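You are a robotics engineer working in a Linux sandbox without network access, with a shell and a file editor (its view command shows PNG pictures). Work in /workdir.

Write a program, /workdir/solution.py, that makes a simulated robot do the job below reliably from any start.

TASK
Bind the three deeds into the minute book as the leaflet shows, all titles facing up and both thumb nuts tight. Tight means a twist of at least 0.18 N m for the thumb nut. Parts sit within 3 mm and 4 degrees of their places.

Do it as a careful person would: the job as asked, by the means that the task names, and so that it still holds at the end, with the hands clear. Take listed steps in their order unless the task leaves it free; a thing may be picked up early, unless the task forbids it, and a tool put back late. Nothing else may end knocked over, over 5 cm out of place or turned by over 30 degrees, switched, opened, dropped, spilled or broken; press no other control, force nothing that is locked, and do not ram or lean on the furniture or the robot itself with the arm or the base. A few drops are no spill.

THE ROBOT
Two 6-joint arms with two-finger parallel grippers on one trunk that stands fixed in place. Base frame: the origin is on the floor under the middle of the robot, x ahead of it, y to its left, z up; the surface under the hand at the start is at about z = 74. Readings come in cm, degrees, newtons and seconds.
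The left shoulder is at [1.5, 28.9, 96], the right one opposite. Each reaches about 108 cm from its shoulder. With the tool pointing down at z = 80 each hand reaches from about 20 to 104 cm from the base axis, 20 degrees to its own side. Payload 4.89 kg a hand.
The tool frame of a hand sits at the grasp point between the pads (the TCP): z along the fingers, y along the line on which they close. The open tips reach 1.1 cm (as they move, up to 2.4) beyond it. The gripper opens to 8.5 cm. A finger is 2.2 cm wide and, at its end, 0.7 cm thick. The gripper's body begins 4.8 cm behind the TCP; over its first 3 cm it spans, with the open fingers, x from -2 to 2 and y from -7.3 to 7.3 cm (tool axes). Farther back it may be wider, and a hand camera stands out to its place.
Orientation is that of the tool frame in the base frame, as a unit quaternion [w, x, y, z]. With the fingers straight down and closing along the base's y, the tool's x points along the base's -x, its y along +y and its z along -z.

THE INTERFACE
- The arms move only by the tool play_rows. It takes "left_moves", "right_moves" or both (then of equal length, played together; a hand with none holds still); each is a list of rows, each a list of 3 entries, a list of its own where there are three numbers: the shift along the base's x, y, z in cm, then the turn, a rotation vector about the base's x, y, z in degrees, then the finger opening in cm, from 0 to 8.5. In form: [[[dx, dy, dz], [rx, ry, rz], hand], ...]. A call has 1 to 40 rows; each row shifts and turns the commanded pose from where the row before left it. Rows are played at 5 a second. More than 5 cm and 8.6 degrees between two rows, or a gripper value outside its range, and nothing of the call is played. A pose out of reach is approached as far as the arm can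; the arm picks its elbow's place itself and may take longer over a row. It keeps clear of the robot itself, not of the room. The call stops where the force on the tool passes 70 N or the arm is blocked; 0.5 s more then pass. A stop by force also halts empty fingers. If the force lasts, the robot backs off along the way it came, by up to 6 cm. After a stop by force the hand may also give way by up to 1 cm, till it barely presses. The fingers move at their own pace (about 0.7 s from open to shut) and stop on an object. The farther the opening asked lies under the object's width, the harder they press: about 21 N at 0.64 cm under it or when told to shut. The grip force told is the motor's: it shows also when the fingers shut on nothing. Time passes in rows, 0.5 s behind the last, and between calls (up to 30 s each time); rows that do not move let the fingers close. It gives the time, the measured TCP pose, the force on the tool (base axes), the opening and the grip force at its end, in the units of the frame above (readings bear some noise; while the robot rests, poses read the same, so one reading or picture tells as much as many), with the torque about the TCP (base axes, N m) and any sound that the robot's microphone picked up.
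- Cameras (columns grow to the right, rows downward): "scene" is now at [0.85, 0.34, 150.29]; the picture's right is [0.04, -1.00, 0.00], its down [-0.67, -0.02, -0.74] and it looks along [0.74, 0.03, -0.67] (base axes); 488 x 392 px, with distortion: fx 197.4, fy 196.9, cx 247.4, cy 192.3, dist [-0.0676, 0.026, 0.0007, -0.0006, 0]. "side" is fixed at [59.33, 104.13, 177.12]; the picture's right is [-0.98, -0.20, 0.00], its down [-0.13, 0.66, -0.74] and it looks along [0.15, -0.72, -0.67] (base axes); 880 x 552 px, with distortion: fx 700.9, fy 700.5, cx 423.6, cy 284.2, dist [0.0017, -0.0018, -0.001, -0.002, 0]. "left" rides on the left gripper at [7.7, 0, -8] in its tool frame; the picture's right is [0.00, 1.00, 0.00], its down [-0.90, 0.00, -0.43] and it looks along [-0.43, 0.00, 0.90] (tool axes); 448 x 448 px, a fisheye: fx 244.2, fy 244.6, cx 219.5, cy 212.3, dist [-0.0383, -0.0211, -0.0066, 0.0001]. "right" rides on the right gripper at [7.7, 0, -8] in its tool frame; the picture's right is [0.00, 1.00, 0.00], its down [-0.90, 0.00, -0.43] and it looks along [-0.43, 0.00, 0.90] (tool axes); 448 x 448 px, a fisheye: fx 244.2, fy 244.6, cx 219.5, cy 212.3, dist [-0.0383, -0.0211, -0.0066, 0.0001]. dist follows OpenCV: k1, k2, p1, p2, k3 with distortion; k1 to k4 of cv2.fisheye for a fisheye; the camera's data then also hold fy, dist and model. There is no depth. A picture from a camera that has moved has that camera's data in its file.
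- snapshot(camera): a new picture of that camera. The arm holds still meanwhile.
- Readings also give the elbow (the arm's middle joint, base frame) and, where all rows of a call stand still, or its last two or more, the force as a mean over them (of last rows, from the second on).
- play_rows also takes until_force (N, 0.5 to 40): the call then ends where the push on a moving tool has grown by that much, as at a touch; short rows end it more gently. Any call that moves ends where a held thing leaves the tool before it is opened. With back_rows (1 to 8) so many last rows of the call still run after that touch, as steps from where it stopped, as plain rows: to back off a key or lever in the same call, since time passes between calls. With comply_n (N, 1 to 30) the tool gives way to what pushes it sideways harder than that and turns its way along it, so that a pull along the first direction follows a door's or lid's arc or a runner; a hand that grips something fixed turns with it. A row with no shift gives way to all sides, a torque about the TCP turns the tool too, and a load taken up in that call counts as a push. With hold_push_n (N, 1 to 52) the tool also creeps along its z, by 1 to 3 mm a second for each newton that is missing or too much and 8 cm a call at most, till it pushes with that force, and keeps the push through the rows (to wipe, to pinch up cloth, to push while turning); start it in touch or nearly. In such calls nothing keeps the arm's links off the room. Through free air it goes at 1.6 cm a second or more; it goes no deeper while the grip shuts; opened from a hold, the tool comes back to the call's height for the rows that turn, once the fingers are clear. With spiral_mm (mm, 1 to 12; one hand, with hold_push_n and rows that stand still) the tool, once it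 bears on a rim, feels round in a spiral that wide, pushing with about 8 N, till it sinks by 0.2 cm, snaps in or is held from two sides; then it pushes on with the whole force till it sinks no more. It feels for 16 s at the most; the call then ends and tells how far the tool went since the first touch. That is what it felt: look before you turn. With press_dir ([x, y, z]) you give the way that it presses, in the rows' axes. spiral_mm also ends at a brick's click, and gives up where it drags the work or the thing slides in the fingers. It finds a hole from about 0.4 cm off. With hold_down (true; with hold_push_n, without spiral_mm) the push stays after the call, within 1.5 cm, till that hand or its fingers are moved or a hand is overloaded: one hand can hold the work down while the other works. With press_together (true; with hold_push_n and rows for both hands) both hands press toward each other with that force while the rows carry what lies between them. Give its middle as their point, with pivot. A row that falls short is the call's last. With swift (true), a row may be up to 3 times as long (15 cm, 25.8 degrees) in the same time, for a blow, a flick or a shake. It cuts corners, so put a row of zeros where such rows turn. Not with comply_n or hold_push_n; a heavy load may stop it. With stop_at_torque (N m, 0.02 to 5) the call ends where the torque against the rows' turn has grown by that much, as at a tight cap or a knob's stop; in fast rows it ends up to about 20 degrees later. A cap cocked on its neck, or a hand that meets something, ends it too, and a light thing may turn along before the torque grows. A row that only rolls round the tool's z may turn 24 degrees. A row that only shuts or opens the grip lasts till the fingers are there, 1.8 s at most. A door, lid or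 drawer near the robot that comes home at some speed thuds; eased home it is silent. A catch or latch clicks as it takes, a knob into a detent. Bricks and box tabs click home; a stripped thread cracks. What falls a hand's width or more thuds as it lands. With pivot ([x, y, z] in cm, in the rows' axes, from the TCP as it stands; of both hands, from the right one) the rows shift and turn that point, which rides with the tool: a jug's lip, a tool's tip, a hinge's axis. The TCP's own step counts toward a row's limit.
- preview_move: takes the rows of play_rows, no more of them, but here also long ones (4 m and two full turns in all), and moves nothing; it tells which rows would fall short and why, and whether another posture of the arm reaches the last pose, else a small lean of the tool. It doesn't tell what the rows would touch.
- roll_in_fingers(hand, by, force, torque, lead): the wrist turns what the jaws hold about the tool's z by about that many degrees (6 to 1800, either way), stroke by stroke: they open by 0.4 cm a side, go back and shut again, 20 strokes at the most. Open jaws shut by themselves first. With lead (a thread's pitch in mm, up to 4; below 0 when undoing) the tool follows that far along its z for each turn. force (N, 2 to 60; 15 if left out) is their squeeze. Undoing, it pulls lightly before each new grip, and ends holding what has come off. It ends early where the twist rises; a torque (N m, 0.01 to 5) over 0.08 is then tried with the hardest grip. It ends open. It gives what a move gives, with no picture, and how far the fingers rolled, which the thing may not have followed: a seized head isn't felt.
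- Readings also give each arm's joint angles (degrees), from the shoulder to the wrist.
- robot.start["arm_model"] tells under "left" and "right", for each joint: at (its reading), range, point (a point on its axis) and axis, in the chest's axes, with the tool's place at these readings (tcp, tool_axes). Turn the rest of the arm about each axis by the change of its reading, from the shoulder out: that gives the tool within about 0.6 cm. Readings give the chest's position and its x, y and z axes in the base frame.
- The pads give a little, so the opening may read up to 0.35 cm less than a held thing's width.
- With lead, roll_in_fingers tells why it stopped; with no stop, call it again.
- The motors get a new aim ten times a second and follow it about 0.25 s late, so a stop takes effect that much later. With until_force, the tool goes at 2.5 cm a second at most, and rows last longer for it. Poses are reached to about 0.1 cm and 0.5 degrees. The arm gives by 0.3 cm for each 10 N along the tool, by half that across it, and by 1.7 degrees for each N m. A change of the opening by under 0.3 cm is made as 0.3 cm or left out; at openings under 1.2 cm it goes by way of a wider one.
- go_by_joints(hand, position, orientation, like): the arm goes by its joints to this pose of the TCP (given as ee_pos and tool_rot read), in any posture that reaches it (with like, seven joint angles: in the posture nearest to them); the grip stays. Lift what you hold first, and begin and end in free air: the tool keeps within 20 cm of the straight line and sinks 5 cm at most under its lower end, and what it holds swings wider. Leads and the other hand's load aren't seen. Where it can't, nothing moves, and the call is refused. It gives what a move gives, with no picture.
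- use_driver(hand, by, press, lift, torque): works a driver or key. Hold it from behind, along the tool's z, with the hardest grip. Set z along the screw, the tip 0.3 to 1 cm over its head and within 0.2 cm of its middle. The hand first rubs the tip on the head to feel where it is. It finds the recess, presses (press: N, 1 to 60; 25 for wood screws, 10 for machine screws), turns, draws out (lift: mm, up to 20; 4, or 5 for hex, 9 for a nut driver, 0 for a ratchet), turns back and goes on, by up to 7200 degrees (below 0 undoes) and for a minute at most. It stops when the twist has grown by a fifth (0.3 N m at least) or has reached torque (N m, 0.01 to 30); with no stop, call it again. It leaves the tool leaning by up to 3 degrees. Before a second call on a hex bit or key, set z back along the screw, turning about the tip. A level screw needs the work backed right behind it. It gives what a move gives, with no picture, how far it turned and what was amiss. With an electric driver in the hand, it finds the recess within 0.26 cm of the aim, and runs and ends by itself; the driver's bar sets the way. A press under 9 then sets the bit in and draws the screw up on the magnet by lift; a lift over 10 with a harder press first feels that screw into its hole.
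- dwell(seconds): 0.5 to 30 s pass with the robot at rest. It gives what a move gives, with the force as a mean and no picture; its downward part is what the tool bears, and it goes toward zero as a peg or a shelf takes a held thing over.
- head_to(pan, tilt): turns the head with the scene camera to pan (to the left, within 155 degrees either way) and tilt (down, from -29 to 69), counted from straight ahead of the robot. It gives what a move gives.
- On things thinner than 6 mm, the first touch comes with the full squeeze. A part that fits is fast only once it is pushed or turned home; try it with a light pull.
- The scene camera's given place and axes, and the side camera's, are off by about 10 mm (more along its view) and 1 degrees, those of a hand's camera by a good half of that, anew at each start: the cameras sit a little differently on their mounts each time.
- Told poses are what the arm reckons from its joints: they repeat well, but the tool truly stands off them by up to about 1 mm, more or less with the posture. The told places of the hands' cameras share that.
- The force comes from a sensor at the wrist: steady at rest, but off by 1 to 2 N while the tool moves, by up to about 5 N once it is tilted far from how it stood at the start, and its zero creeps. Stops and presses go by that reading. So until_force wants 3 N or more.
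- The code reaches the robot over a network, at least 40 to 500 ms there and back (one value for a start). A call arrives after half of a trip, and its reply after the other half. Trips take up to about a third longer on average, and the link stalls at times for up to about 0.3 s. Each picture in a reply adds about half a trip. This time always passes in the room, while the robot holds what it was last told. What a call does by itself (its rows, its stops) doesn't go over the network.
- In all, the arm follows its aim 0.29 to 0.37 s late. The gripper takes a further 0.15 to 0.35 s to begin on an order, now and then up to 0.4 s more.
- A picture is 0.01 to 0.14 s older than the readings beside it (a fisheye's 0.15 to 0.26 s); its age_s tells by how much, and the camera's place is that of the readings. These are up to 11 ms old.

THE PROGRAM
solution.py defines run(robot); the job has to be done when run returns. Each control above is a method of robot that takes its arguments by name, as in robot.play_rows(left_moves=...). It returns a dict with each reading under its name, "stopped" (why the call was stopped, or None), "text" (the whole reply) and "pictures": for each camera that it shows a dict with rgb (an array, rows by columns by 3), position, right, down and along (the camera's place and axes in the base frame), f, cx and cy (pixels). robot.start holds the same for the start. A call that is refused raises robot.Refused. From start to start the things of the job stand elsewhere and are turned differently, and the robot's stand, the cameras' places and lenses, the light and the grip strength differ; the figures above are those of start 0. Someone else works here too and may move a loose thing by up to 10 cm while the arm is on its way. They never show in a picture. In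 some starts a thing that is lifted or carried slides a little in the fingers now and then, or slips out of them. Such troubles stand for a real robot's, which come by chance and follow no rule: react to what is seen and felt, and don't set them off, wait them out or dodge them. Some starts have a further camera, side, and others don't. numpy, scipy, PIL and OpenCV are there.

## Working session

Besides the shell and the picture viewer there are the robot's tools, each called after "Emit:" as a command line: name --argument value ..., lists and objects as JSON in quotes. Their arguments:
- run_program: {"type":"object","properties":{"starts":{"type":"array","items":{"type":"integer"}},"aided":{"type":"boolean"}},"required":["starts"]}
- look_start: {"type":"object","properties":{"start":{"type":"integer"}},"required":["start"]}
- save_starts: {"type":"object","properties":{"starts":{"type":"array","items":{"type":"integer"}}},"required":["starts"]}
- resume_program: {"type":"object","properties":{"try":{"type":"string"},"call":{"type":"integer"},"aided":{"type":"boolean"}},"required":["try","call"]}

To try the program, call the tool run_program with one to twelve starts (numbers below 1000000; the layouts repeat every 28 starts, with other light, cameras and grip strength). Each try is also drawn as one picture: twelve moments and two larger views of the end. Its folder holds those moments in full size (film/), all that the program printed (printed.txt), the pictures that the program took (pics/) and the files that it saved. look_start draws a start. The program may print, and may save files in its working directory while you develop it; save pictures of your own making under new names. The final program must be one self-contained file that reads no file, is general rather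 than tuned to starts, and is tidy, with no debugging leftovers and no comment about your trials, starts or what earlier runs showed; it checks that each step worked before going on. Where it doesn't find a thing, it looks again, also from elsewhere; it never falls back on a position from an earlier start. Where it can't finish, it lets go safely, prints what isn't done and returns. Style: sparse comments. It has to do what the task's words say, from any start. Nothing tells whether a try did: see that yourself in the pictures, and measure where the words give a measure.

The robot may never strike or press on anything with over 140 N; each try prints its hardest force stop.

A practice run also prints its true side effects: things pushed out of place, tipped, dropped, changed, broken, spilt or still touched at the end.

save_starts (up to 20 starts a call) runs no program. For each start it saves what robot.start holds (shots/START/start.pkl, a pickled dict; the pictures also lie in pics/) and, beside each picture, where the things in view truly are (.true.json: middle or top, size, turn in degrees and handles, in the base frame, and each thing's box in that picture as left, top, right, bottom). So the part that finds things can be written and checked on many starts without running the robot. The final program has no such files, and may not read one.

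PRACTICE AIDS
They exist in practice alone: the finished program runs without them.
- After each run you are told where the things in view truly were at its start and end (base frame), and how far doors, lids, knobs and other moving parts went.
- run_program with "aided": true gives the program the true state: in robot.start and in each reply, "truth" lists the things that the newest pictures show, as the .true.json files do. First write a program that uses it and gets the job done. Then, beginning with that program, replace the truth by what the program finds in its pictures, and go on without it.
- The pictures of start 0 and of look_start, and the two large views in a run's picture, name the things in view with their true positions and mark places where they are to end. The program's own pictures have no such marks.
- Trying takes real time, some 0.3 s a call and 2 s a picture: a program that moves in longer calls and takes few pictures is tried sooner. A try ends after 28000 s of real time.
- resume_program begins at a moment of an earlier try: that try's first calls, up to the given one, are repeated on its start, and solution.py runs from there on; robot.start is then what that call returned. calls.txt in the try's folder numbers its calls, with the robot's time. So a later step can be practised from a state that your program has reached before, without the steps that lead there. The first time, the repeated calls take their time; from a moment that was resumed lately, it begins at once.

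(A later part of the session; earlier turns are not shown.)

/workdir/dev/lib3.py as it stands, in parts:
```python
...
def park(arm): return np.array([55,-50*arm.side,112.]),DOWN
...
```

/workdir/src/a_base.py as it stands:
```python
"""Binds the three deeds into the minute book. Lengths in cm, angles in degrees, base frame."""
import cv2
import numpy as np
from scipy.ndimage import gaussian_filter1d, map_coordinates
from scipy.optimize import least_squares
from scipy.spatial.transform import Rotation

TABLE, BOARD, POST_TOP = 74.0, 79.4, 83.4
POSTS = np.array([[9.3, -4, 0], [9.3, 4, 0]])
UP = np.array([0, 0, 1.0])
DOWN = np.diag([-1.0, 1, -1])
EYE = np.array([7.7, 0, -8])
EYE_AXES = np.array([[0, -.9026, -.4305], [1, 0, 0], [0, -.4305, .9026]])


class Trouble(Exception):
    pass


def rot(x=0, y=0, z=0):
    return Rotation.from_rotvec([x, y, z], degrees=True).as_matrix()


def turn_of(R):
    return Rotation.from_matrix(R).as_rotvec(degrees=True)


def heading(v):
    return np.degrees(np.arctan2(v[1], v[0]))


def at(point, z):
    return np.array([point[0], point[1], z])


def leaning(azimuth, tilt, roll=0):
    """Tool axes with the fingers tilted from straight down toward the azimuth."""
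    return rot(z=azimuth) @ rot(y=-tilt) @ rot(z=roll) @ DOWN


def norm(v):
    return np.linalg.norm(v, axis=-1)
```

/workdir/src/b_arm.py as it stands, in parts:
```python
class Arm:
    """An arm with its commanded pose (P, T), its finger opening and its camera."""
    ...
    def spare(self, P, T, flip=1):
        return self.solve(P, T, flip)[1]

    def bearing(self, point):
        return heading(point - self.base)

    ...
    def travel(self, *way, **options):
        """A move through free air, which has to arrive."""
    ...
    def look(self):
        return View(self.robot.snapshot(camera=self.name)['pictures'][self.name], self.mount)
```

```bash
cd /workdir && cut -c1-200 runs/019_start30/printed.txt | head -90; cut -c1-200 runs/016_start30/printed.txt | head -70
```

```text
feel 0.7 2
feel 0.3 1
feel 0.3 1
feel 0.3 6
feel 0.3 10
[([88.9, 24.7, 84.7], -65.0, 0)]
t=446 l [88.27 24.7  86.69] dP [-0.   -0.01 -0.07] dR [ 0.  -0.1 -0.1] F [1.2, 0.8, 0.0] M [-0.1, 0.18, -0.09] g 2.49 31.6 
t=448 l [88.28 24.74 86.08] dP [0.01 0.03 0.22] dR [ 0.  -0.2 -0.1] F [0.5, 0.8, 4.6] M [-0.1, 0.27, -0.07] g 2.49 31.6 
t=450 l [88.39 25.08 86.05] dP [-0.01  0.02  0.19] dR [-0.2 -0.3  0.3] F [1.5, 1.0, 3.5] M [-0.22, 0.18, -0.17] g 2.49 31.8 
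[([88.8, 24.7, 84.0], -105.0, 0)]
t=451 l [88.39 25.07 86.07] dP [-0.01  0.01 -0.39] dR [-0.1  0.   0.1] F [-0.2, 2.2, -10.1] M [-0.12, 0.17, -0.18] g 2.49 32.5 
pull [([88.8, 24.7, 84.0], -105.0, 0)]
t=453 l [88.45 25.07 86.06] dP [0.05 0.01 0.  ] dR [-0.2 -0.1  0.1] F [1.6, 1.3, -2.5] M [-0.08, 0.34, -0.16] g 2.49 31.9 
t=454 l [88.32 25.03 86.08] dP [-0.08 -0.03  0.02] dR [-0.2 -0.2  0.1] F [1.7, 1.3, -0.1] M [-0.17, 0.2, -0.21] g 3.33 0.0 
t=456 l [88.23 24.71 86.06] dP [-0.04 -0.    0.  ] dR [-0.3 -0.2  0.2] F [2.1, 1.1, 0.1] M [-0.12, 0.26, -0.13] g 3.33 0.1 
t=457 l [88.54 24.72 85.35] dP [-0.01  0.01 -0.01] dR [-0.2 -0.1  0.1] F [1.5, 1.1, 0.5] M [-0.11, 0.22, -0.1] g 3.33 0.0 
t=459 l [88.54 24.73 85.36] dP [-0.01  0.02  0.  ] dR [-0.2 -0.1  0.1] F [1.4, 1.3, 0.5] M [-0.1, 0.21, -0.1] g 2.49 31.9 
t=461 l [88.54 24.73 85.36] dP [-0.01  0.02  0.  ] dR [-0.2 -0.1  0.1] F [1.4, 1.0, 0.4] M [-0.12, 0.2, -0.1] g 3.33 0.1 
t=469 l [88.5  24.71 85.34] dP [-0.05 -0.   -0.02] dR [-0.2 -0.2  0.1] F [1.3, 0.7, 0.1] M [-0.07, 0.19, -0.1] g 3.36 0.1 
0.6 8 [([88.8, 24.7, 83.9], 1.0, 0)]
t=476 l [88.55 24.75 85.37] dP [-0.    0.04  0.01] dR [-0.2 -0.2  0.1] F [1.8, 0.5, -0.3] M [-0.04, 0.2, -0.06] g 3.36 0.0 
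0.7 8 [([88.8, 24.7, 83.8], 126.0, 0)]
t=484 l [88.53 24.74 85.37] dP [-0.02  0.03  0.01] dR [-0.2 -0.2  0.1] F [2.1, 0.3, 0.3] M [-0.03, 0.26, -0.05] g 3.36 0.0 
0.7 8 [([88.8, 24.7, 83.8], -106.0, 0)]
t=491 l [88.55 24.68 85.35] dP [-0.   -0.03 -0.01] dR [-0.2 -0.2  0.1] F [2.0, 0.5, 0.3] M [-0.07, 0.24, -0.08] g 3.36 0.1 
0.7 6 [([88.8, 24.7, 83.7], -9.0, 0)]
t=498 l [88.53 24.69 85.37] dP [-0.02 -0.02  0.01] dR [-0.2 -0.2  0.1] F [1.9, 0.5, 0.6] M [-0.04, 0.28, -0.08] g 3.36 0.1 
0.7 8 [([88.8, 24.7, 83.6], 71.0, 0)]
t=506 l [88.5  24.7  85.36] dP [-0.05 -0.01  0.  ] dR [-0.2 -0.2  0.1] F [2.2, 0.4, 0.7] M [-0.03, 0.32, -0.07] g 3.36 0.1 
0.7 8 [([88.8, 24.7, 83.6], -165.0, 0)]
t=509 l [88.59 24.54 85.37] dP [-0.02 -0.    0.01] dR [ 0.3 -0.2  0.1] F [0.7, 0.1, 0.5] M [-0.03, 0.13, 0.01] g 3.36 0.0 
t=510 l [88.58 24.53 85.37] dP [-0.03 -0.01  0.01] dR [ 0.3 -0.2  0.1] F [0.7, -0.5, 0.4] M [-0.02, 0.09, 0.0] g 2.49 32.0 
t=515 l [88.58 24.94 85.34] dP [-0.03  0.05 -0.02] dR [-0.4 -0.2  0.3] F [1.5, 0.2, -0.3] M [-0.18, 0.09, -0.16] g 2.49 31.8 
[([88.8, 24.7, 83.5], 115.0, 0)]
t=517 l [88.58 24.94 85.34] dP [-0.03  0.05 -0.02] dR [-0.4 -0.2  0.3] F [1.4, 1.2, -0.4] M [-0.18, 0.13, -0.19] g 3.33 0.1 
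t=520 l [88.61 24.54 85.37] dP [-0.   -0.    0.01] dR [ 0.1 -0.1  0. ] F [0.8, -0.1, 0.6] M [-0.02, 0.15, 0.02] g 3.33 0.0 
t=522 l [88.6  24.54 85.37] dP [-0.01 -0.    0.01] dR [ 0.1 -0.1  0. ] F [0.3, 0.0, 0.5] M [-0.02, 0.12, 0.02] g 2.49 31.3 
t=526 l [88.6  24.93 85.34] dP [-0.01  0.04 -0.02] dR [-0.1 -0.3  0. ] F [5.4, 0.4, -0.1] M [-0.13, 0.21, -0.15] g 2.49 31.3 
[([88.8, 24.7, 83.5], 35.0, 0)]
t=528 l [88.59 24.93 85.35] dP [-0.02  0.04 -0.01] dR [-0.1 -0.3  0. ] F [2.0, 0.7, -0.2] M [-0.13, 0.23, -0.19] g 3.36 0.0 
t=531 l [88.62 24.56 85.32] dP [ 0.01  0.02 -0.04] dR [-0.  -0.1 -0.1] F [0.4, 0.0, 1.0] M [-0.05, 0.11, 0.01] g 3.36 0.1 
t=533 l [88.61 24.56 85.33] dP [-0.    0.02 -0.03] dR [-0.  -0.1 -0.1] F [0.5, 0.0, 1.1] M [-0.06, 0.1, -0.01] g 2.49 31.6 
t=538 l [88.56 24.91 85.31] dP [-0.05  0.02 -0.05] dR [-0.2 -0.3  0.1] F [2.6, 0.3, 0.2] M [-0.1, 0.17, -0.14] g 2.49 32.3 
[([88.8, 24.7, 83.5], -45.0, 0)]
t=540 l [88.56 24.91 85.31] dP [-0.05  0.02 -0.05] dR [-0.2 -0.3  0. ] F [1.7, 1.0, -0.2] M [-0.14, 0.19, -0.17] g 3.28 0.1 
t=542 l [88.63 24.52 85.36] dP [ 0.02 -0.02  0.  ] dR [ 0.1  0.  -0. ] F [0.1, -0.8, 0.8] M [0.05, 0.06, 0.01] g 3.28 0.0 
t=544 l [88.62 24.53 85.35] dP [ 0.01 -0.01 -0.01] dR [ 0.3  0.1 -0.2] F [-0.1, -0.6, 0.9] M [0.05, 0.08, 0.03] g 2.49 31.9 
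t=549 l [88.61 24.91 85.31] dP [-0.    0.02 -0.05] dR [-0.2 -0.3  0.3] F [2.1, 0.6, 0.0] M [-0.18, 0.18, -0.17] g 2.49 31.8 
[([88.8, 24.7, 83.5], -124.0, 0)]
t=551 l [88.61 24.91 85.31] dP [-0.    0.02 -0.05] dR [-0.3 -0.4  0.3] F [1.6, 0.9, -0.6] M [-0.15, 0.16, -0.19] g 3.28 0.0 
t=554 l [88.55 24.55 85.35] dP [-0.06  0.01 -0.01] dR [ 0.1 -0.1  0. ] F [0.7, -0.4, 0.8] M [0.01, 0.12, 0.04] g 3.28 0.0 
t=555 l [88.57 24.53 85.36] dP [-0.04 -0.01  0.  ] dR [ 0.  -0.1  0. ] F [0.3, -0.5, 0.6] M [-0.03, 0.05, -0.03] g 2.49 31.9 
t=560 l [88.59 24.91 85.33] dP [-0.02  0.02 -0.03] dR [-0.1  0.1  0. ] F [1.0, 0.0, 0.4] M [-0.05, 0.24, -0.12] g 2.49 31.3 
[([88.8, 24.7, 83.4], 156.0, 0)]
t=562 l [88.58 24.91 85.33] dP [-0.03  0.02 -0.03] dR [-0.2 -0.1  0. ] F [1.7, 0.4, 0.2] M [-0.06, 0.19, -0.15] g 3.36 0.0 
t=565 l [88.58 24.55 85.36] dP [-0.03  0.01  0.  ] dR [ 0.2 -0.2  0. ] F [0.1, 0.2, 0.8] M [-0.06, 0.06, -0.02] g 3.36 0.0 
t=567 l [88.58 24.55 85.36] dP [-0.03  0.01  0.  ] dR [ 0.2 -0.2  0.1] F [0.4, -0.8, 0.7] M [-0.03, 0.03, 0.0] g 2.49 31.5 
t=572 l [88.58 24.93 85.35] dP [-0.03  0.04 -0.01] dR [-0.2 -0.4  0.2] F [1.3, -0.4, 0.3] M [0.01, 0.22, -0.15] g 2.49 31.3 
[([88.8, 24.7, 83.4], 76.0, 0)]
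t=573 l [88.58 24.93 85.35] dP [-0.03  0.04 -0.01] dR [-0.2 -0.4  0.2] F [1.8, 0.7, 0.3] M [-0.08, 0.24, -0.17] g 3.33 0.1 
t=576 l [88.55 24.56 85.39] dP [-0.06  0.02  0.03] dR [ 0.2 -0.1  0.2] F [0.7, -0.4, 0.6] M [0.03, 0.12, 0.04] g 3.36 0.1 
t=578 l [88.54 24.55 85.38] dP [-0.07  0.01  0.02] dR [ 0.2 -0.2  0.2] F [1.4, -0.9, 1.0] M [0.02, 0.14, 0.05] g 2.49 31.4 
t=583 l [88.58 24.91 85.35] dP [-0.03  0.02 -0.01] dR [-0.  -0.4 -0. ] F [1.1, 0.3, 0.2] M [-0.03, 0.22, -0.13] g 2.49 31.6 
[([88.8, 24.7, 83.4], -4.0, 0)]
t=585 l [88.58 24.91 85.35] dP [-0.03  0.02 -0.01] dR [-0.  -0.4 -0. ] F [1.8, 0.3, 0.1] M [-0.03, 0.22, -0.13] g 3.28 0.0 
t=588 l [88.56 24.5  85.41] dP [-0.05 -0.04  0.05] dR [ 0.3 -0.2  0.1] F [0.2, 0.4, 0.4] M [-0.07, 0.04, -0.05] g 3.28 0.0 
t=589 l [88.56 24.52 85.39] dP [-0.05 -0.02  0.03] dR [ 0.2 -0.2  0.2] F [0.6, -1.0, 1.1] M [-0.06, -0.01, -0.04] g 2.52 31.9 
t=594 l [88.59 24.86 85.37] dP [-0.02 -0.03  0.01] dR [-0.1 -0.   0.4] F [2.0, 0.1, 0.8] M [-0.11, 0.26, 0.04] g 2.49 31.3 
[([88.8, 24.7, 83.4], -63.0, 0)]
t=596 l [88.59 24.86 85.37] dP [-0.02 -0.03  0.01] dR [-0.1 -0.1  0.3] F [1.7, 1.0, 0.3] M [-0.13, 0.22, -0.17] g 3.33 0.0 
t=598 l [88.59 24.87 85.38] dP [-0.02 -0.02  0.02] dR [-0.1 -0.1  0.3] F [1.6, 1.6, 0.4] M [-0.07, 0.11, -0.15] g 2.49 31.5 
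time: 597.5
left_ee_pos: [88.59, 24.87, 85.38]
left_tool_rot: [0.284, 0.324, 0.896, -0.103]
left_contact_force: [1.6, 1.6, 0.4]
left_mean force: [1.61, 1.16, 0.56]
left_torque: [-0.07, 0.11, -0.15]
left_finger_gap: 2.49
left_grip_force: 31.5
left_joint angles: [-4.2, 47.4, 0.0, 80.6, 154.8, 66.4, -38.2]
left_elbow: [37.3, 43.59, 124.81]
right_ee_pos: [55.12, -49.89, 111.94]
right_tool_rot: [0.0, -0.001, 1.0, 0.001]
right_contact_force: [-0.8, 0.0, 0.3]
right_mean force: [-0.81, -0.01, 0.16]
right_torque: [0.0, -0.1, 0.0]
right_finger_gap: 1.2
right_grip_force: 0.1
right_joint angles: [-24.8, -1.7, 0.0, 95.1, 93.4, 89.9, -24.9]
right_elbow: [5.21, -40.81, 138.5]
[79.6  28.67 79.2   1.09] [-0.48 -0.09 -0.06  0.31  0.52 -0.17] 105.75
[79.52 28.71 79.19  1.07] [ 0.18 -0.42  0.07  0.04 -0.5  -0.31] 104.5
watch (0.7, array([85.4 , 29.83, 92.91]), -5, 25, 175)
   holes [-0.33 -0.09  1.33] yaw 0.14 8.10002469132039
   holes [0.   0.   0.95] yaw 0.28 8.08009900929438
0.31 -0.05 
-0.05 
0.08 
0.00 
watch (6.6, array([84.26, 23.87, 92.58]), 30, 35, -165)
   holes [-0.51 -0.01  1.28] yaw -0.15 7.860025445251431
   holes [ 0.07 -0.04  0.92] yaw -0.15 7.880025380669788
   holes [-0.08  0.07  0.97] yaw 0.00 7.859999999999997
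   holes [ 0.05 -0.02  0.83] yaw -0.14 7.920025252484995
0.39 0.40 0.43 0.41 0.45 0.48 0.46 0.44 0.44 0.53 -0.04 
0.06 
-0.04 
0.06 
watch (0.7, array([85.4 , 29.83, 92.91]), -5, 25, 175)
   holes [-0.46 -0.1   1.29] yaw 0.57 8.040398000099245
   holes [-0.   -0.06  0.98] yaw -0.29 8.04009950187185
0.34 0.27 0.28 0.18 
0.60 0.63 0.65 0.68 0.64 0.62 0.73 0.68 0.67 0.66 0.64 0.72 0.77 0.65 0.75 0.66 0.77 0.69 0.55 0.71 0.77 0.67 0.62 0.66 0.00 
0.05 
0.04 
watch (6.6, array([84.26, 23.87, 92.58]), 30, 35, -165)
   holes [-0.21 -0.32  1.21] yaw -0.15 7.880025380669788
   holes [ 0.01 -0.06  0.68] yaw -0.15 7.880025380669788
0.29 0.30 0.33 0.29 0.33 0.27 0.33 0.34 -0.08 
-0.02 
0.17 
0.49 0.54 0.52 0.04 
t=348 l [73.64 48.51 94.86] dP [-0.06 -0.09 -0.14] dR [ 0.1  0.1 -0.2] F [-0.3, 0.0, 0.3] M [-0.02, -0.06, -0.01] g 4.0 0.1 
t=349 l [73.56 48.52 84.76] dP [-0.14 -0.08 -0.14] dR [ 0.1  0.  -0.2] F [0.2, 0.0, 0.2] M [0.0, 0.03, 0.0] g 4.0 0.1 
t=351 l [73.82 48.56 79.06] dP [ 0.12 -0.04  2.16] dR [-3.1 -0.9 -0.8] F [-8.6, 1.2, 48.0] M [-2.29, 0.08, -0.39] g 4.23 7.5 
t=352 l [73.66 48.76 78.02] dP [0. 0. 0.] dR [0. 0. 0.] F [-0.7, 0.6, 2.7] M [-0.02, 0.02, -0.01] g 1.37 0.1 q [-18  40   0  92 132  88 -19] ['stops so far: 1, the hardest at 124 N', 'stopped in row 1
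t=355 l [81.53 36.7  85.4 ] dP [ 0.08 -0.   -0.15] dR [-0.1  0.2 -0.1] F [0.5, -0.3, 0.4] M [0.04, 0.08, 0.02] g 0.0 25.7  stops so far: 1, the hardest at 124 N
t=357 l [81.44 36.71 84.4 ] dP [-0.01  0.01 -0.15] dR [-0.1  0.1 -0.1] F [0.7, -0.2, 0.5] M [0.01, 0.07, 0.0] g 0.0 26.2  stops so far: 1, the hardest at 124 N
t=359 l [81.45 36.72 84.38] dP [ 0.    0.02 -0.17] dR [-0.1  0.1 -0.1] F [0.4, -0.1, 0.5] M [0.01, 0.03, 0.0] g 4.0 0.0  stops so far: 1, the hardest at 124 N
t=360 l [81.46 36.73 94.82] dP [ 0.01  0.03 -0.18] dR [-0.1  0.1 -0.1] F [-0.1, 0.1, -0.1] M [-0.03, 0.0, -0.03] g 4.0 0.1  stops so far: 1, the hardest at 124 N
t=362 l [58.18 20.33 94.83] dP [-0.02  0.03 -0.17] dR [ 0.   0.  -0.1] F [0.2, 0.2, -0.3] M [-0.03, 0.05, 0.0] g 4.0 0.0  stops so far: 1, the hardest at 124 N
t=364 l [58.2  20.28 84.74] dP [ 0.   -0.02 -0.16] dR [-0.1  0.1 -0.1] F [0.6, 0.1, 0.3] M [-0.04, 0.09, 0.0] g 4.0 0.1  stops so far: 1, the hardest at 124 N
t=366 l [58.18 20.37 76.71] dP [-0.02  0.07 -0.19] dR [-0.1  0.2 -0.1] F [-0.2, 0.1, 0.9] M [-0.02, -0.03, 0.0] g 4.0 0.1  stops so far: 1, the hardest at 124 N
t=368 l [58.17 20.38 76.72] dP [-0.03  0.08 -0.18] dR [-0.1  0.2 -0.1] F [-0.4, 0.4, 1.0] M [-0.04, -0.03, 0.0] g 2.49 31.7  stops so far: 1, the hardest at 124 N
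t=372 l [81.82 20.74 85.45] dP [ 0.07  0.03 -0.1 ] dR [-0.1  0.1 -0.2] F [0.5, 0.3, -0.3] M [-0.09, 0.05, 0.0] g 2.49 31.4  stops so far: 1, the hardest at 124 N
t=373 l [81.8  20.72 84.37] dP [ 0.05  0.01 -0.18] dR [-0.1  0.2 -0.1] F [0.4, -0.2, 0.0] M [0.01, 0.05, 0.0] g 2.49 31.4  stops so far: 1, the hardest at 124 N
t=374 l [81.8  20.72 84.37] dP [ 0.05  0.01 -0.18] dR [-0.1  0.2 -0.1] F [0.3, -0.2, 0.6] M [-0.01, 0.04, 0.01] g 4.03 0.0  stops so far: 1, the hardest at 124 N
t=376 l [81.79 20.75 94.83] dP [ 0.04  0.04 -0.17] dR [-0.1  0.1 -0.1] F [0.1, -0.2, -0.6] M [0.0, 0.02, -0.04] g 4.03 0.1  stops so far: 1, the hardest at 124 N
t=379 l [63.56 30.14 94.84] dP [-0.06  0.06 -0.16] dR [ 0.  -0.1 -0.1] F [1.0, -0.2, -0.3] M [0.02, 0.13, -0.01] g 2.91 0.1  stops so far: 1, the hardest at 124 N
t=381 l [62.62 30.06 86.53] dP [ 0.   -0.02 -0.1 ] dR [ 0.  -0.1 -0.1] F [0.6, 0.1, 0.0] M [-0.01, 0.08, -0.01] g 2.91 0.1  stops so far: 1, the hardest at 124 N
t=386 l [63.6  30.12 76.61] dP [0. 0. 0.] dR [0. 0. 0.] F [0.7, 0.0, 1.2] M [-0.04, 0.1, 0.02] g 2.91 0.0 q [ -1  32   0 114 153  90  92] ['stops so far: 1, the hardest at 124 N', "stopped in row 6 (l
t=388 l [63.6  30.12 76.62] dP [0.   0.   0.01] dR [0. 0. 0.] F [0.5, 0.1, 1.1] M [-0.06, 0.09, 0.0] g 2.04 32.0  stops so far: 1, the hardest at 124 N
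t=389 l [62.98 30.09 79.56] dP [-0.04  0.01 -0.07] dR [ 0.  -0.1 -0.1] F [-0.2, 0.3, -0.5] M [-0.06, -0.02, -0.05] g 2.04 31.3  stops so far: 1, the hardest at 124 N
t=391 l [63.   30.08 79.57] dP [-0.02 -0.   -0.06] dR [ 0.  -0.1 -0.1] F [0.0, 0.3, -0.9] M [-0.05, 0.0, -0.04] g 2.04 31.7  stops so far: 1, the hardest at 124 N
[-0.1, 0.29, -0.81]
t=393 l [75.64 28.57 85.45] dP [ 0.04 -0.02  0.02] dR [ 0.1  0.1 -0.1] F [0.4, 0.2, -0.2] M [-0.05, 0.06, 0.01] g 2.04 32.3  stops so far: 1, the hardest at 124 N
t=396 l [75.64 28.55 84.31] dP [0. 0. 0.] dR [0. 0. 0.] F [0.1, 0.0, -0.8] M [-0.04, 0.0, -0.02] g 2.04 32.2 q [  0  38   0  84 122  90  91] ['stops so far: 1, the hardest at 124 N', "stopped in row 7
t=398 l [75.64 28.54 84.32] dP [ 0.   -0.01  0.01] dR [0. 0. 0.] F [0.2, 0.1, 0.1] M [-0.05, 0.01, -0.02] g 3.53 0.0  stops so far: 1, the hardest at 124 N
t=399 l [75.57 28.62 93.07] dP [-0.03  0.03  0.07] dR [ 0.1  0.1 -0.1] F [-0.1, 0.1, -0.5] M [-0.02, -0.01, -0.03] g 3.53 0.2  stops so far: 1, the hardest at 124 N
     clamp bar [75.6, 28.5, 82.1] -89.0 0 [81.6, 82.6]
t=402 l [75.57 29.45 91.28] dP [-0.01  0.06  0.1 ] dR [-0.2 -0.   0.1] F [1.8, 0.9, -0.7] M [-0.2, 0.18, -0.2] g 3.53 0.0  stops so far: 1, the hardest at 124 N
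t=404 l [75.55 29.44 84.28] dP [-0.03  0.05  0.1 ] dR [-0.2  0.   0. ] F [2.1, 1.6, 0.1] M [-0.19, 0.21, -0.23] g 3.53 0.1  stops so far: 1, the hardest at 124 N
t=406 l [75.55 29.44 84.28] dP [-0.03  0.05  0.1 ] dR [-0.2 -0.   0.1] F [2.0, 1.5, 0.2] M [-0.17, 0.22, -0.24] g 1.99 31.9  stops so far: 1, the hardest at 124 N
t=408 l [86.36 29.78 86.43] dP [-0.02  0.05  0.05] dR [-0.2  0.   0. ] F [1.3, 1.9, -1.2] M [-0.26, 0.12, -0.12] g 1.99 31.7  stops so far: 1, the hardest at 124 N
t=410 l [88.89 29.76 86.45] dP [0.01 0.03 0.07] dR [-0.2  0.   0. ] F [1.3, 1.3, -1.6] M [-0.25, 0.14, -0.17] g 1.99 31.7  stops so far: 1, the hardest at 124 N
     clamp bar [88.9, 28.8, 84.2] -89.0 0 [83.7, 84.7]
```

```bash
cd /workdir && cat > dev/e16.py <<'E'
def run(robot):
    VERB[0]=0
    L,R=Arm(robot,'left'),Arm(robot,'right')
    nuts=[]
    def note():
        for t in robot.snapshot(camera='scene')['truth']: TRUTH[t['name']]=t
    for t in robot.start['truth']:
        TRUTH[t['name']]=t
        if 'nut' in t['name'] and all(norm(np.array(t['centre'])-n)>1 for n in nuts): nuts.append(np.array(t['centre']))
    R.travel(park(R))
    L.travel((np.array([62,18,124.]),leaning(0,15)));L.look('over')
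    L.travel(park(L))
    t=TRUTH['back board'];book=at(t['centre'],BOARD)
    for arm,names in((R,('yellow punched deed','blue punched deed')),(L,('green punched deed','red book cover'))):
        arm.travel((at(book+[-16,-12*arm.side,0],122),leaning(0,15)),gap=3);arm.look('rack')
        for n in names:
            t=TRUTH[n];yaw=(t['yaw']+90)%180-90;B=rot(z=yaw);P=at(t['centre'],108)+B@[-3,6*arm.side,0]
            while arm.spare(P,leaning(yaw,0))<1: P=P-B[:,0]
            arm.travel((P,leaning(yaw,0)));arm.look(n.split()[0])
        arm.travel((at(book+[-14,-32*arm.side,0],118),leaning(0,10)),gap=8.5);arm.look('table')
        arm.travel((at(book+[-12,-5*arm.side,0],118),leaning(0,0)));arm.look('table')
        things=nuts+([np.array(TRUTH['clamp bar']['centre'])] if 'clamp bar' in TRUTH else [])
        for c in things:
            if (c[1]>5)==(arm is L):
                P=at(c,101.5)
                while arm.spare(P,DOWN)<1: P=P-[1,0,0]
                arm.travel((at(arm.P,106),DOWN),(at(P,106),DOWN),(P,DOWN),gap=3.5);arm.look('near')
        arm.travel((at(arm.P,108),DOWN),park(arm))
E
cat src/a_base.py src/b_arm.py src/c_view.py src/d_marks.py dev/dbg.py dev/lib3.py dev/e16.py > solution.py
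```

```text
(no output)
```

Emit:
run_program --starts '[0,7,10,27]' --aided true

```text
start 0: the program crashed; ended at 20 s after 13 calls; force stops 0; side effects: none; picture: runs/021_start0/film.png
truly, at the start (base frame, cm): yellow punched deed middle [83.1, -32.5, 85.5], turned 1.0 degrees; green punched deed middle [82.8, 27.3, 85.5], turned 175.0 degrees; blue punched deed middle [83.0, -23.5, 85.5], turned 1.0 degrees; red book cover middle [83.6, 36.3, 86.0], turned 175.0 degrees; clamp bar middle [67.6, 12.8, 74.5], turned -95.0 degrees; thumb nut middle [86.3, 48.9, 74.8], turned -99.0 degrees; thumb nut middle [88.4, -16.8, 74.8], turned 90.0 degrees; back board middle [86.4, 4.0, 81.2], turned -95.0 degrees
truly, at the end (base frame, cm): yellow punched deed middle [83.1, -32.5, 85.5], turned 1.0 degrees; green punched deed middle [82.8, 27.3, 85.5], turned 175.0 degrees; blue punched deed middle [83.0, -23.5, 85.5], turned 1.0 degrees; red book cover middle [83.6, 36.3, 86.0], turned 175.0 degrees; clamp bar middle [67.6, 12.8, 74.5], turned -95.0 degrees; thumb nut middle [86.3, 48.9, 74.8], turned -99.0 degrees; thumb nut middle [88.4, -16.8, 74.8], turned 90.0 degrees; back board middle [86.4, 4.0, 81.2], turned -95.0 degrees
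t=20 r [ 74.16  -1.98 117.81] dP [0. 0. 0.] dR [0. 0. 0.] F [-0.4, 0.2, 0.4] M [-0.03, -0.08, 0.01] g 8.52 0.1 q [21 55  0  1 57 90 21] ['right hand out of reach, approached as far as the arm can: row 7 (row 7: joint 3 at its end (1 is at the shoulder); short by 1.1 cm and 1.0 degrees)']
Traceback (most recent call last):
  File "solution.py", line 391, in run
    arm.travel((at(book+[-12,-5*arm.side,0],118),leaning(0,0)));arm.look('table')
    ~~~~~~~~~~^^^^^^^^^^^^^^^^^^^^^^^^^^^^^^^^^^^^^^^^^^^^^^^^^
  File "solution.py", line 118, in travel
    raise Trouble(f'the {self.name} arm did not get through')
<run_path>.Trouble: the right arm did not get through

start 7: the program crashed; ended at 9 s after 4 calls; force stops 0; side effects: none; picture: runs/021_start7/film.png
truly, at the start (base frame, cm): yellow punched deed middle [80.6, -17.8, 85.5], turned 16.0 degrees; green punched deed middle [85.0, 45.9, 85.5], turned 177.0 degrees; blue punched deed middle [78.1, -9.2, 85.5], turned 16.0 degrees; red book cover middle [85.4, 54.9, 86.0], turned 177.0 degrees; clamp bar middle [69.2, 24.6, 74.5], turned -116.0 degrees; thumb nut middle [95.4, 63.7, 74.8], turned -44.0 degrees; thumb nut middle [68.4, 8.2, 74.8], turned -100.0 degrees; deed holder middle [79.3, -13.5, 77.0], turned -74.0 degrees
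truly, at the end (base frame, cm): yellow punched deed middle [80.6, -17.8, 85.5], turned 16.0 degrees; green punched deed middle [85.0, 45.9, 85.5], turned 177.0 degrees; blue punched deed middle [78.1, -9.2, 85.5], turned 16.0 degrees; red book cover middle [85.4, 54.9, 86.0], turned 177.0 degrees; clamp bar middle [69.2, 24.6, 74.5], turned -116.0 degrees; thumb nut middle [95.4, 63.7, 74.8], turned -44.0 degrees; thumb nut middle [68.4, 8.2, 74.8], turned -100.0 degrees
Traceback (most recent call last):
  File "solution.py", line 383, in run
    t=TRUTH['back board'];book=at(t['centre'],BOARD)
      ~~~~~^^^^^^^^^^^^^^
KeyError: 'back board'

start 10: the program crashed; ended at 22 s after 13 calls; force stops 0; side effects: none; picture: runs/021_start10/film.png
truly, at the start (base frame, cm): yellow punched deed middle [86.9, -14.0, 85.5], turned -9.0 degrees; green punched deed middle [80.5, 52.6, 85.5], turned 159.0 degrees; blue punched deed middle [88.3, -5.1, 85.5], turned -9.0 degrees; red book cover middle [83.7, 61.0, 86.0], turned 159.0 degrees; clamp bar middle [66.3, 12.0, 74.5], turned -97.0 degrees; thumb nut middle [66.1, 34.6, 74.8], turned -37.0 degrees; thumb nut middle [87.2, 4.0, 74.8], turned -78.0 degrees; back board middle [83.4, 23.6, 81.2], turned -89.0 degrees
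truly, at the end (base frame, cm): yellow punched deed middle [86.9, -14.0, 85.5], turned -9.0 degrees; green punched deed middle [80.5, 52.6, 85.5], turned 159.0 degrees; blue punched deed middle [88.3, -5.1, 85.5], turned -9.0 degrees; red book cover middle [83.7, 61.0, 86.0], turned 159.0 degrees; clamp bar middle [66.3, 12.0, 74.5], turned -97.0 degrees; thumb nut middle [66.1, 34.6, 74.8], turned -37.0 degrees; thumb nut middle [87.2, 4.0, 74.8], turned -78.0 degrees; back board middle [83.4, 23.6, 81.2], turned -89.0 degrees
t=22 r [ 70.43   6.55 117.99] dP [0. 0. 0.] dR [0. 0. 0.] F [-1.0, -0.3, 0.8] M [0.02, -0.13, 0.0] g 8.51 0.1 q [28 55  0  3 62 92 28] ['right hand out of reach, approached as far as the arm can: row 4 (row 4: joint 3 at its end (1 is at the shoulder); short by 0.6 cm and 0.0 degrees)']
Traceback (most recent call last):
  File "solution.py", line 391, in run
    arm.travel((at(book+[-12,-5*arm.side,0],118),leaning(0,0)));arm.look('table')
    ~~~~~~~~~~^^^^^^^^^^^^^^^^^^^^^^^^^^^^^^^^^^^^^^^^^^^^^^^^^
  File "solution.py", line 118, in travel
    raise Trouble(f'the {self.name} arm did not get through')
<run_path>.Trouble: the right arm did not get through

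start 27: the program crashed; ended at 21 s after 13 calls; force stops 0; side effects: none; picture: runs/021_start27/film.png
truly, at the start (base frame, cm): yellow punched deed middle [93.6, -24.4, 85.5], turned 13.0 degrees; green punched deed middle [83.3, 37.3, 85.5], turned -168.0 degrees; blue punched deed middle [91.5, -15.6, 85.5], turned 13.0 degrees; red book cover middle [81.3, 46.0, 86.0], turned -168.0 degrees; clamp bar middle [71.6, 12.5, 74.5], turned -89.0 degrees; thumb nut middle [67.3, 12.1, 74.8], turned -91.0 degrees; thumb nut middle [67.3, 3.2, 74.8], turned -59.0 degrees; back board middle [86.7, 14.2, 81.2], turned -89.0 degrees; deed holder middle [82.3, 41.6, 77.0], turned -78.0 degrees
truly, at the end (base frame, cm): yellow punched deed middle [93.6, -24.4, 85.5], turned 13.0 degrees; green punched deed middle [83.3, 37.3, 85.5], turned -168.0 degrees; blue punched deed middle [91.5, -15.6, 85.5], turned 13.0 degrees; red book cover middle [81.3, 46.0, 86.0], turned -168.0 degrees; clamp bar middle [71.6, 12.5, 74.5], turned -89.0 degrees; thumb nut middle [67.3, 12.1, 74.8], turned -91.0 degrees; thumb nut middle [67.3, 3.2, 74.8], turned -59.0 degrees; back board middle [86.7, 14.2, 81.2], turned -89.0 degrees
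t=21 r [ 74.01   0.65 117.9 ] dP [0. 0. 0.] dR [0. 0. 0.] F [0.5, 0.7, -0.3] M [-0.1, 0.06, -0.02] g 8.52 0.1 q [23 54  0  4 62 91 23] ['right hand out of reach, approached as far as the arm can: row 5 (row 5: joint 3 at its end (1 is at the shoulder); short by 0.9 cm and 1.0 degrees)']
Traceback (most recent call last):
  File "solution.py", line 391, in run
    arm.travel((at(book+[-12,-5*arm.side,0],118),leaning(0,0)));arm.look('table')
    ~~~~~~~~~~^^^^^^^^^^^^^^^^^^^^^^^^^^^^^^^^^^^^^^^^^^^^^^^^^
  File "solution.py", line 118, in travel
    raise Trouble(f'the {self.name} arm did not get through')
<run_path>.Trouble: the right arm did not get through
```

```bash
cd /workdir; ls -lt --time-style=full-iso runs | head -6; tail -2 runs/02[1-4]*/calls.txt
```

```text
total 84
drwxr-xr-x 4 agent agent 4096 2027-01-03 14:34:39.895670100 +0000 021_start27
drwxr-xr-x 4 agent agent 4096 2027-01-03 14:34:39.891670100 +0000 021_start10
drwxr-xr-x 4 agent agent 4096 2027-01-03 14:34:37.767670011 +0000 021_start0
drwxr-xr-x 4 agent agent 4096 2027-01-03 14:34:27.059669559 +0000 021_start7
drwxr-xr-x 4 agent agent 4096 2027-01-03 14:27:00.755650735 +0000 020_start30tail: option used in invalid context -- 2
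```

```bash
cd /workdir && cat > dev/e16.py <<'E'
def near(arm,P,T):
    back=rot(z=arm.bearing(P))[:,0]
    while arm.spare(P,T)<2: P=P-back
    return P,T
def run(robot):
    VERB[0]=0
    L,R=Arm(robot,'left'),Arm(robot,'right')
    nuts=[]
    for t in robot.start['truth']:
        TRUTH[t['name']]=t
        if 'nut' in t['name'] and all(norm(np.array(t['centre'])-n)>1 for n in nuts): nuts.append(np.array(t['centre']))
    R.travel(park(R))
    L.travel((np.array([62,18,124.]),leaning(0,15)));L.look('over')
    L.travel(park(L))
    for t in robot.snapshot(camera='scene')['truth']: TRUTH[t['name']]=t
    t=TRUTH['back board'];book=at(t['centre'],BOARD)
    for arm,names in((R,('yellow punched deed','blue punched deed')),(L,('green punched deed','red book cover'))):
        arm.travel(near(arm,at(book+[-16,-12*arm.side,0],122),leaning(0,15)),gap=3);arm.look('rack')
        for n in names:
            if n not in TRUTH: continue
            t=TRUTH[n];yaw=(t['yaw']+90)%180-90;B=rot(z=yaw);P=at(t['centre'],108)+B@[-3,6*arm.side,0]
            while arm.spare(P,leaning(yaw,0))<1: P=P-B[:,0]
            arm.travel((P,leaning(yaw,0)));arm.look(n.split()[0])
        arm.travel(near(arm,at(book+[-14,-32*arm.side,0],118),leaning(0,10)),gap=8.5);arm.look('table')
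        arm.travel(near(arm,at(book+[-12,-5*arm.side,0],118),leaning(0,0)));arm.look('table')
        things=nuts+([np.array(TRUTH['clamp bar']['centre'])] if 'clamp bar' in TRUTH else [])
        for c in things:
            if (c[1]>5)==(arm is L):
                z=101.5 if c[0]>72 or abs(c[1]-book[1])>14 else 90
                P=near(arm,at(c,z),DOWN)[0]
                arm.travel(near(arm,at(arm.P,104),DOWN),near(arm,at(P,104),DOWN),(P,DOWN),gap=3.5);arm.look('near')
        arm.travel(near(arm,at(arm.P,104),DOWN),park(arm))
E
cat src/a_base.py src/b_arm.py src/c_view.py src/d_marks.py dev/dbg.py dev/lib3.py dev/e16.py > solution.py
```

```text
(no output)
```

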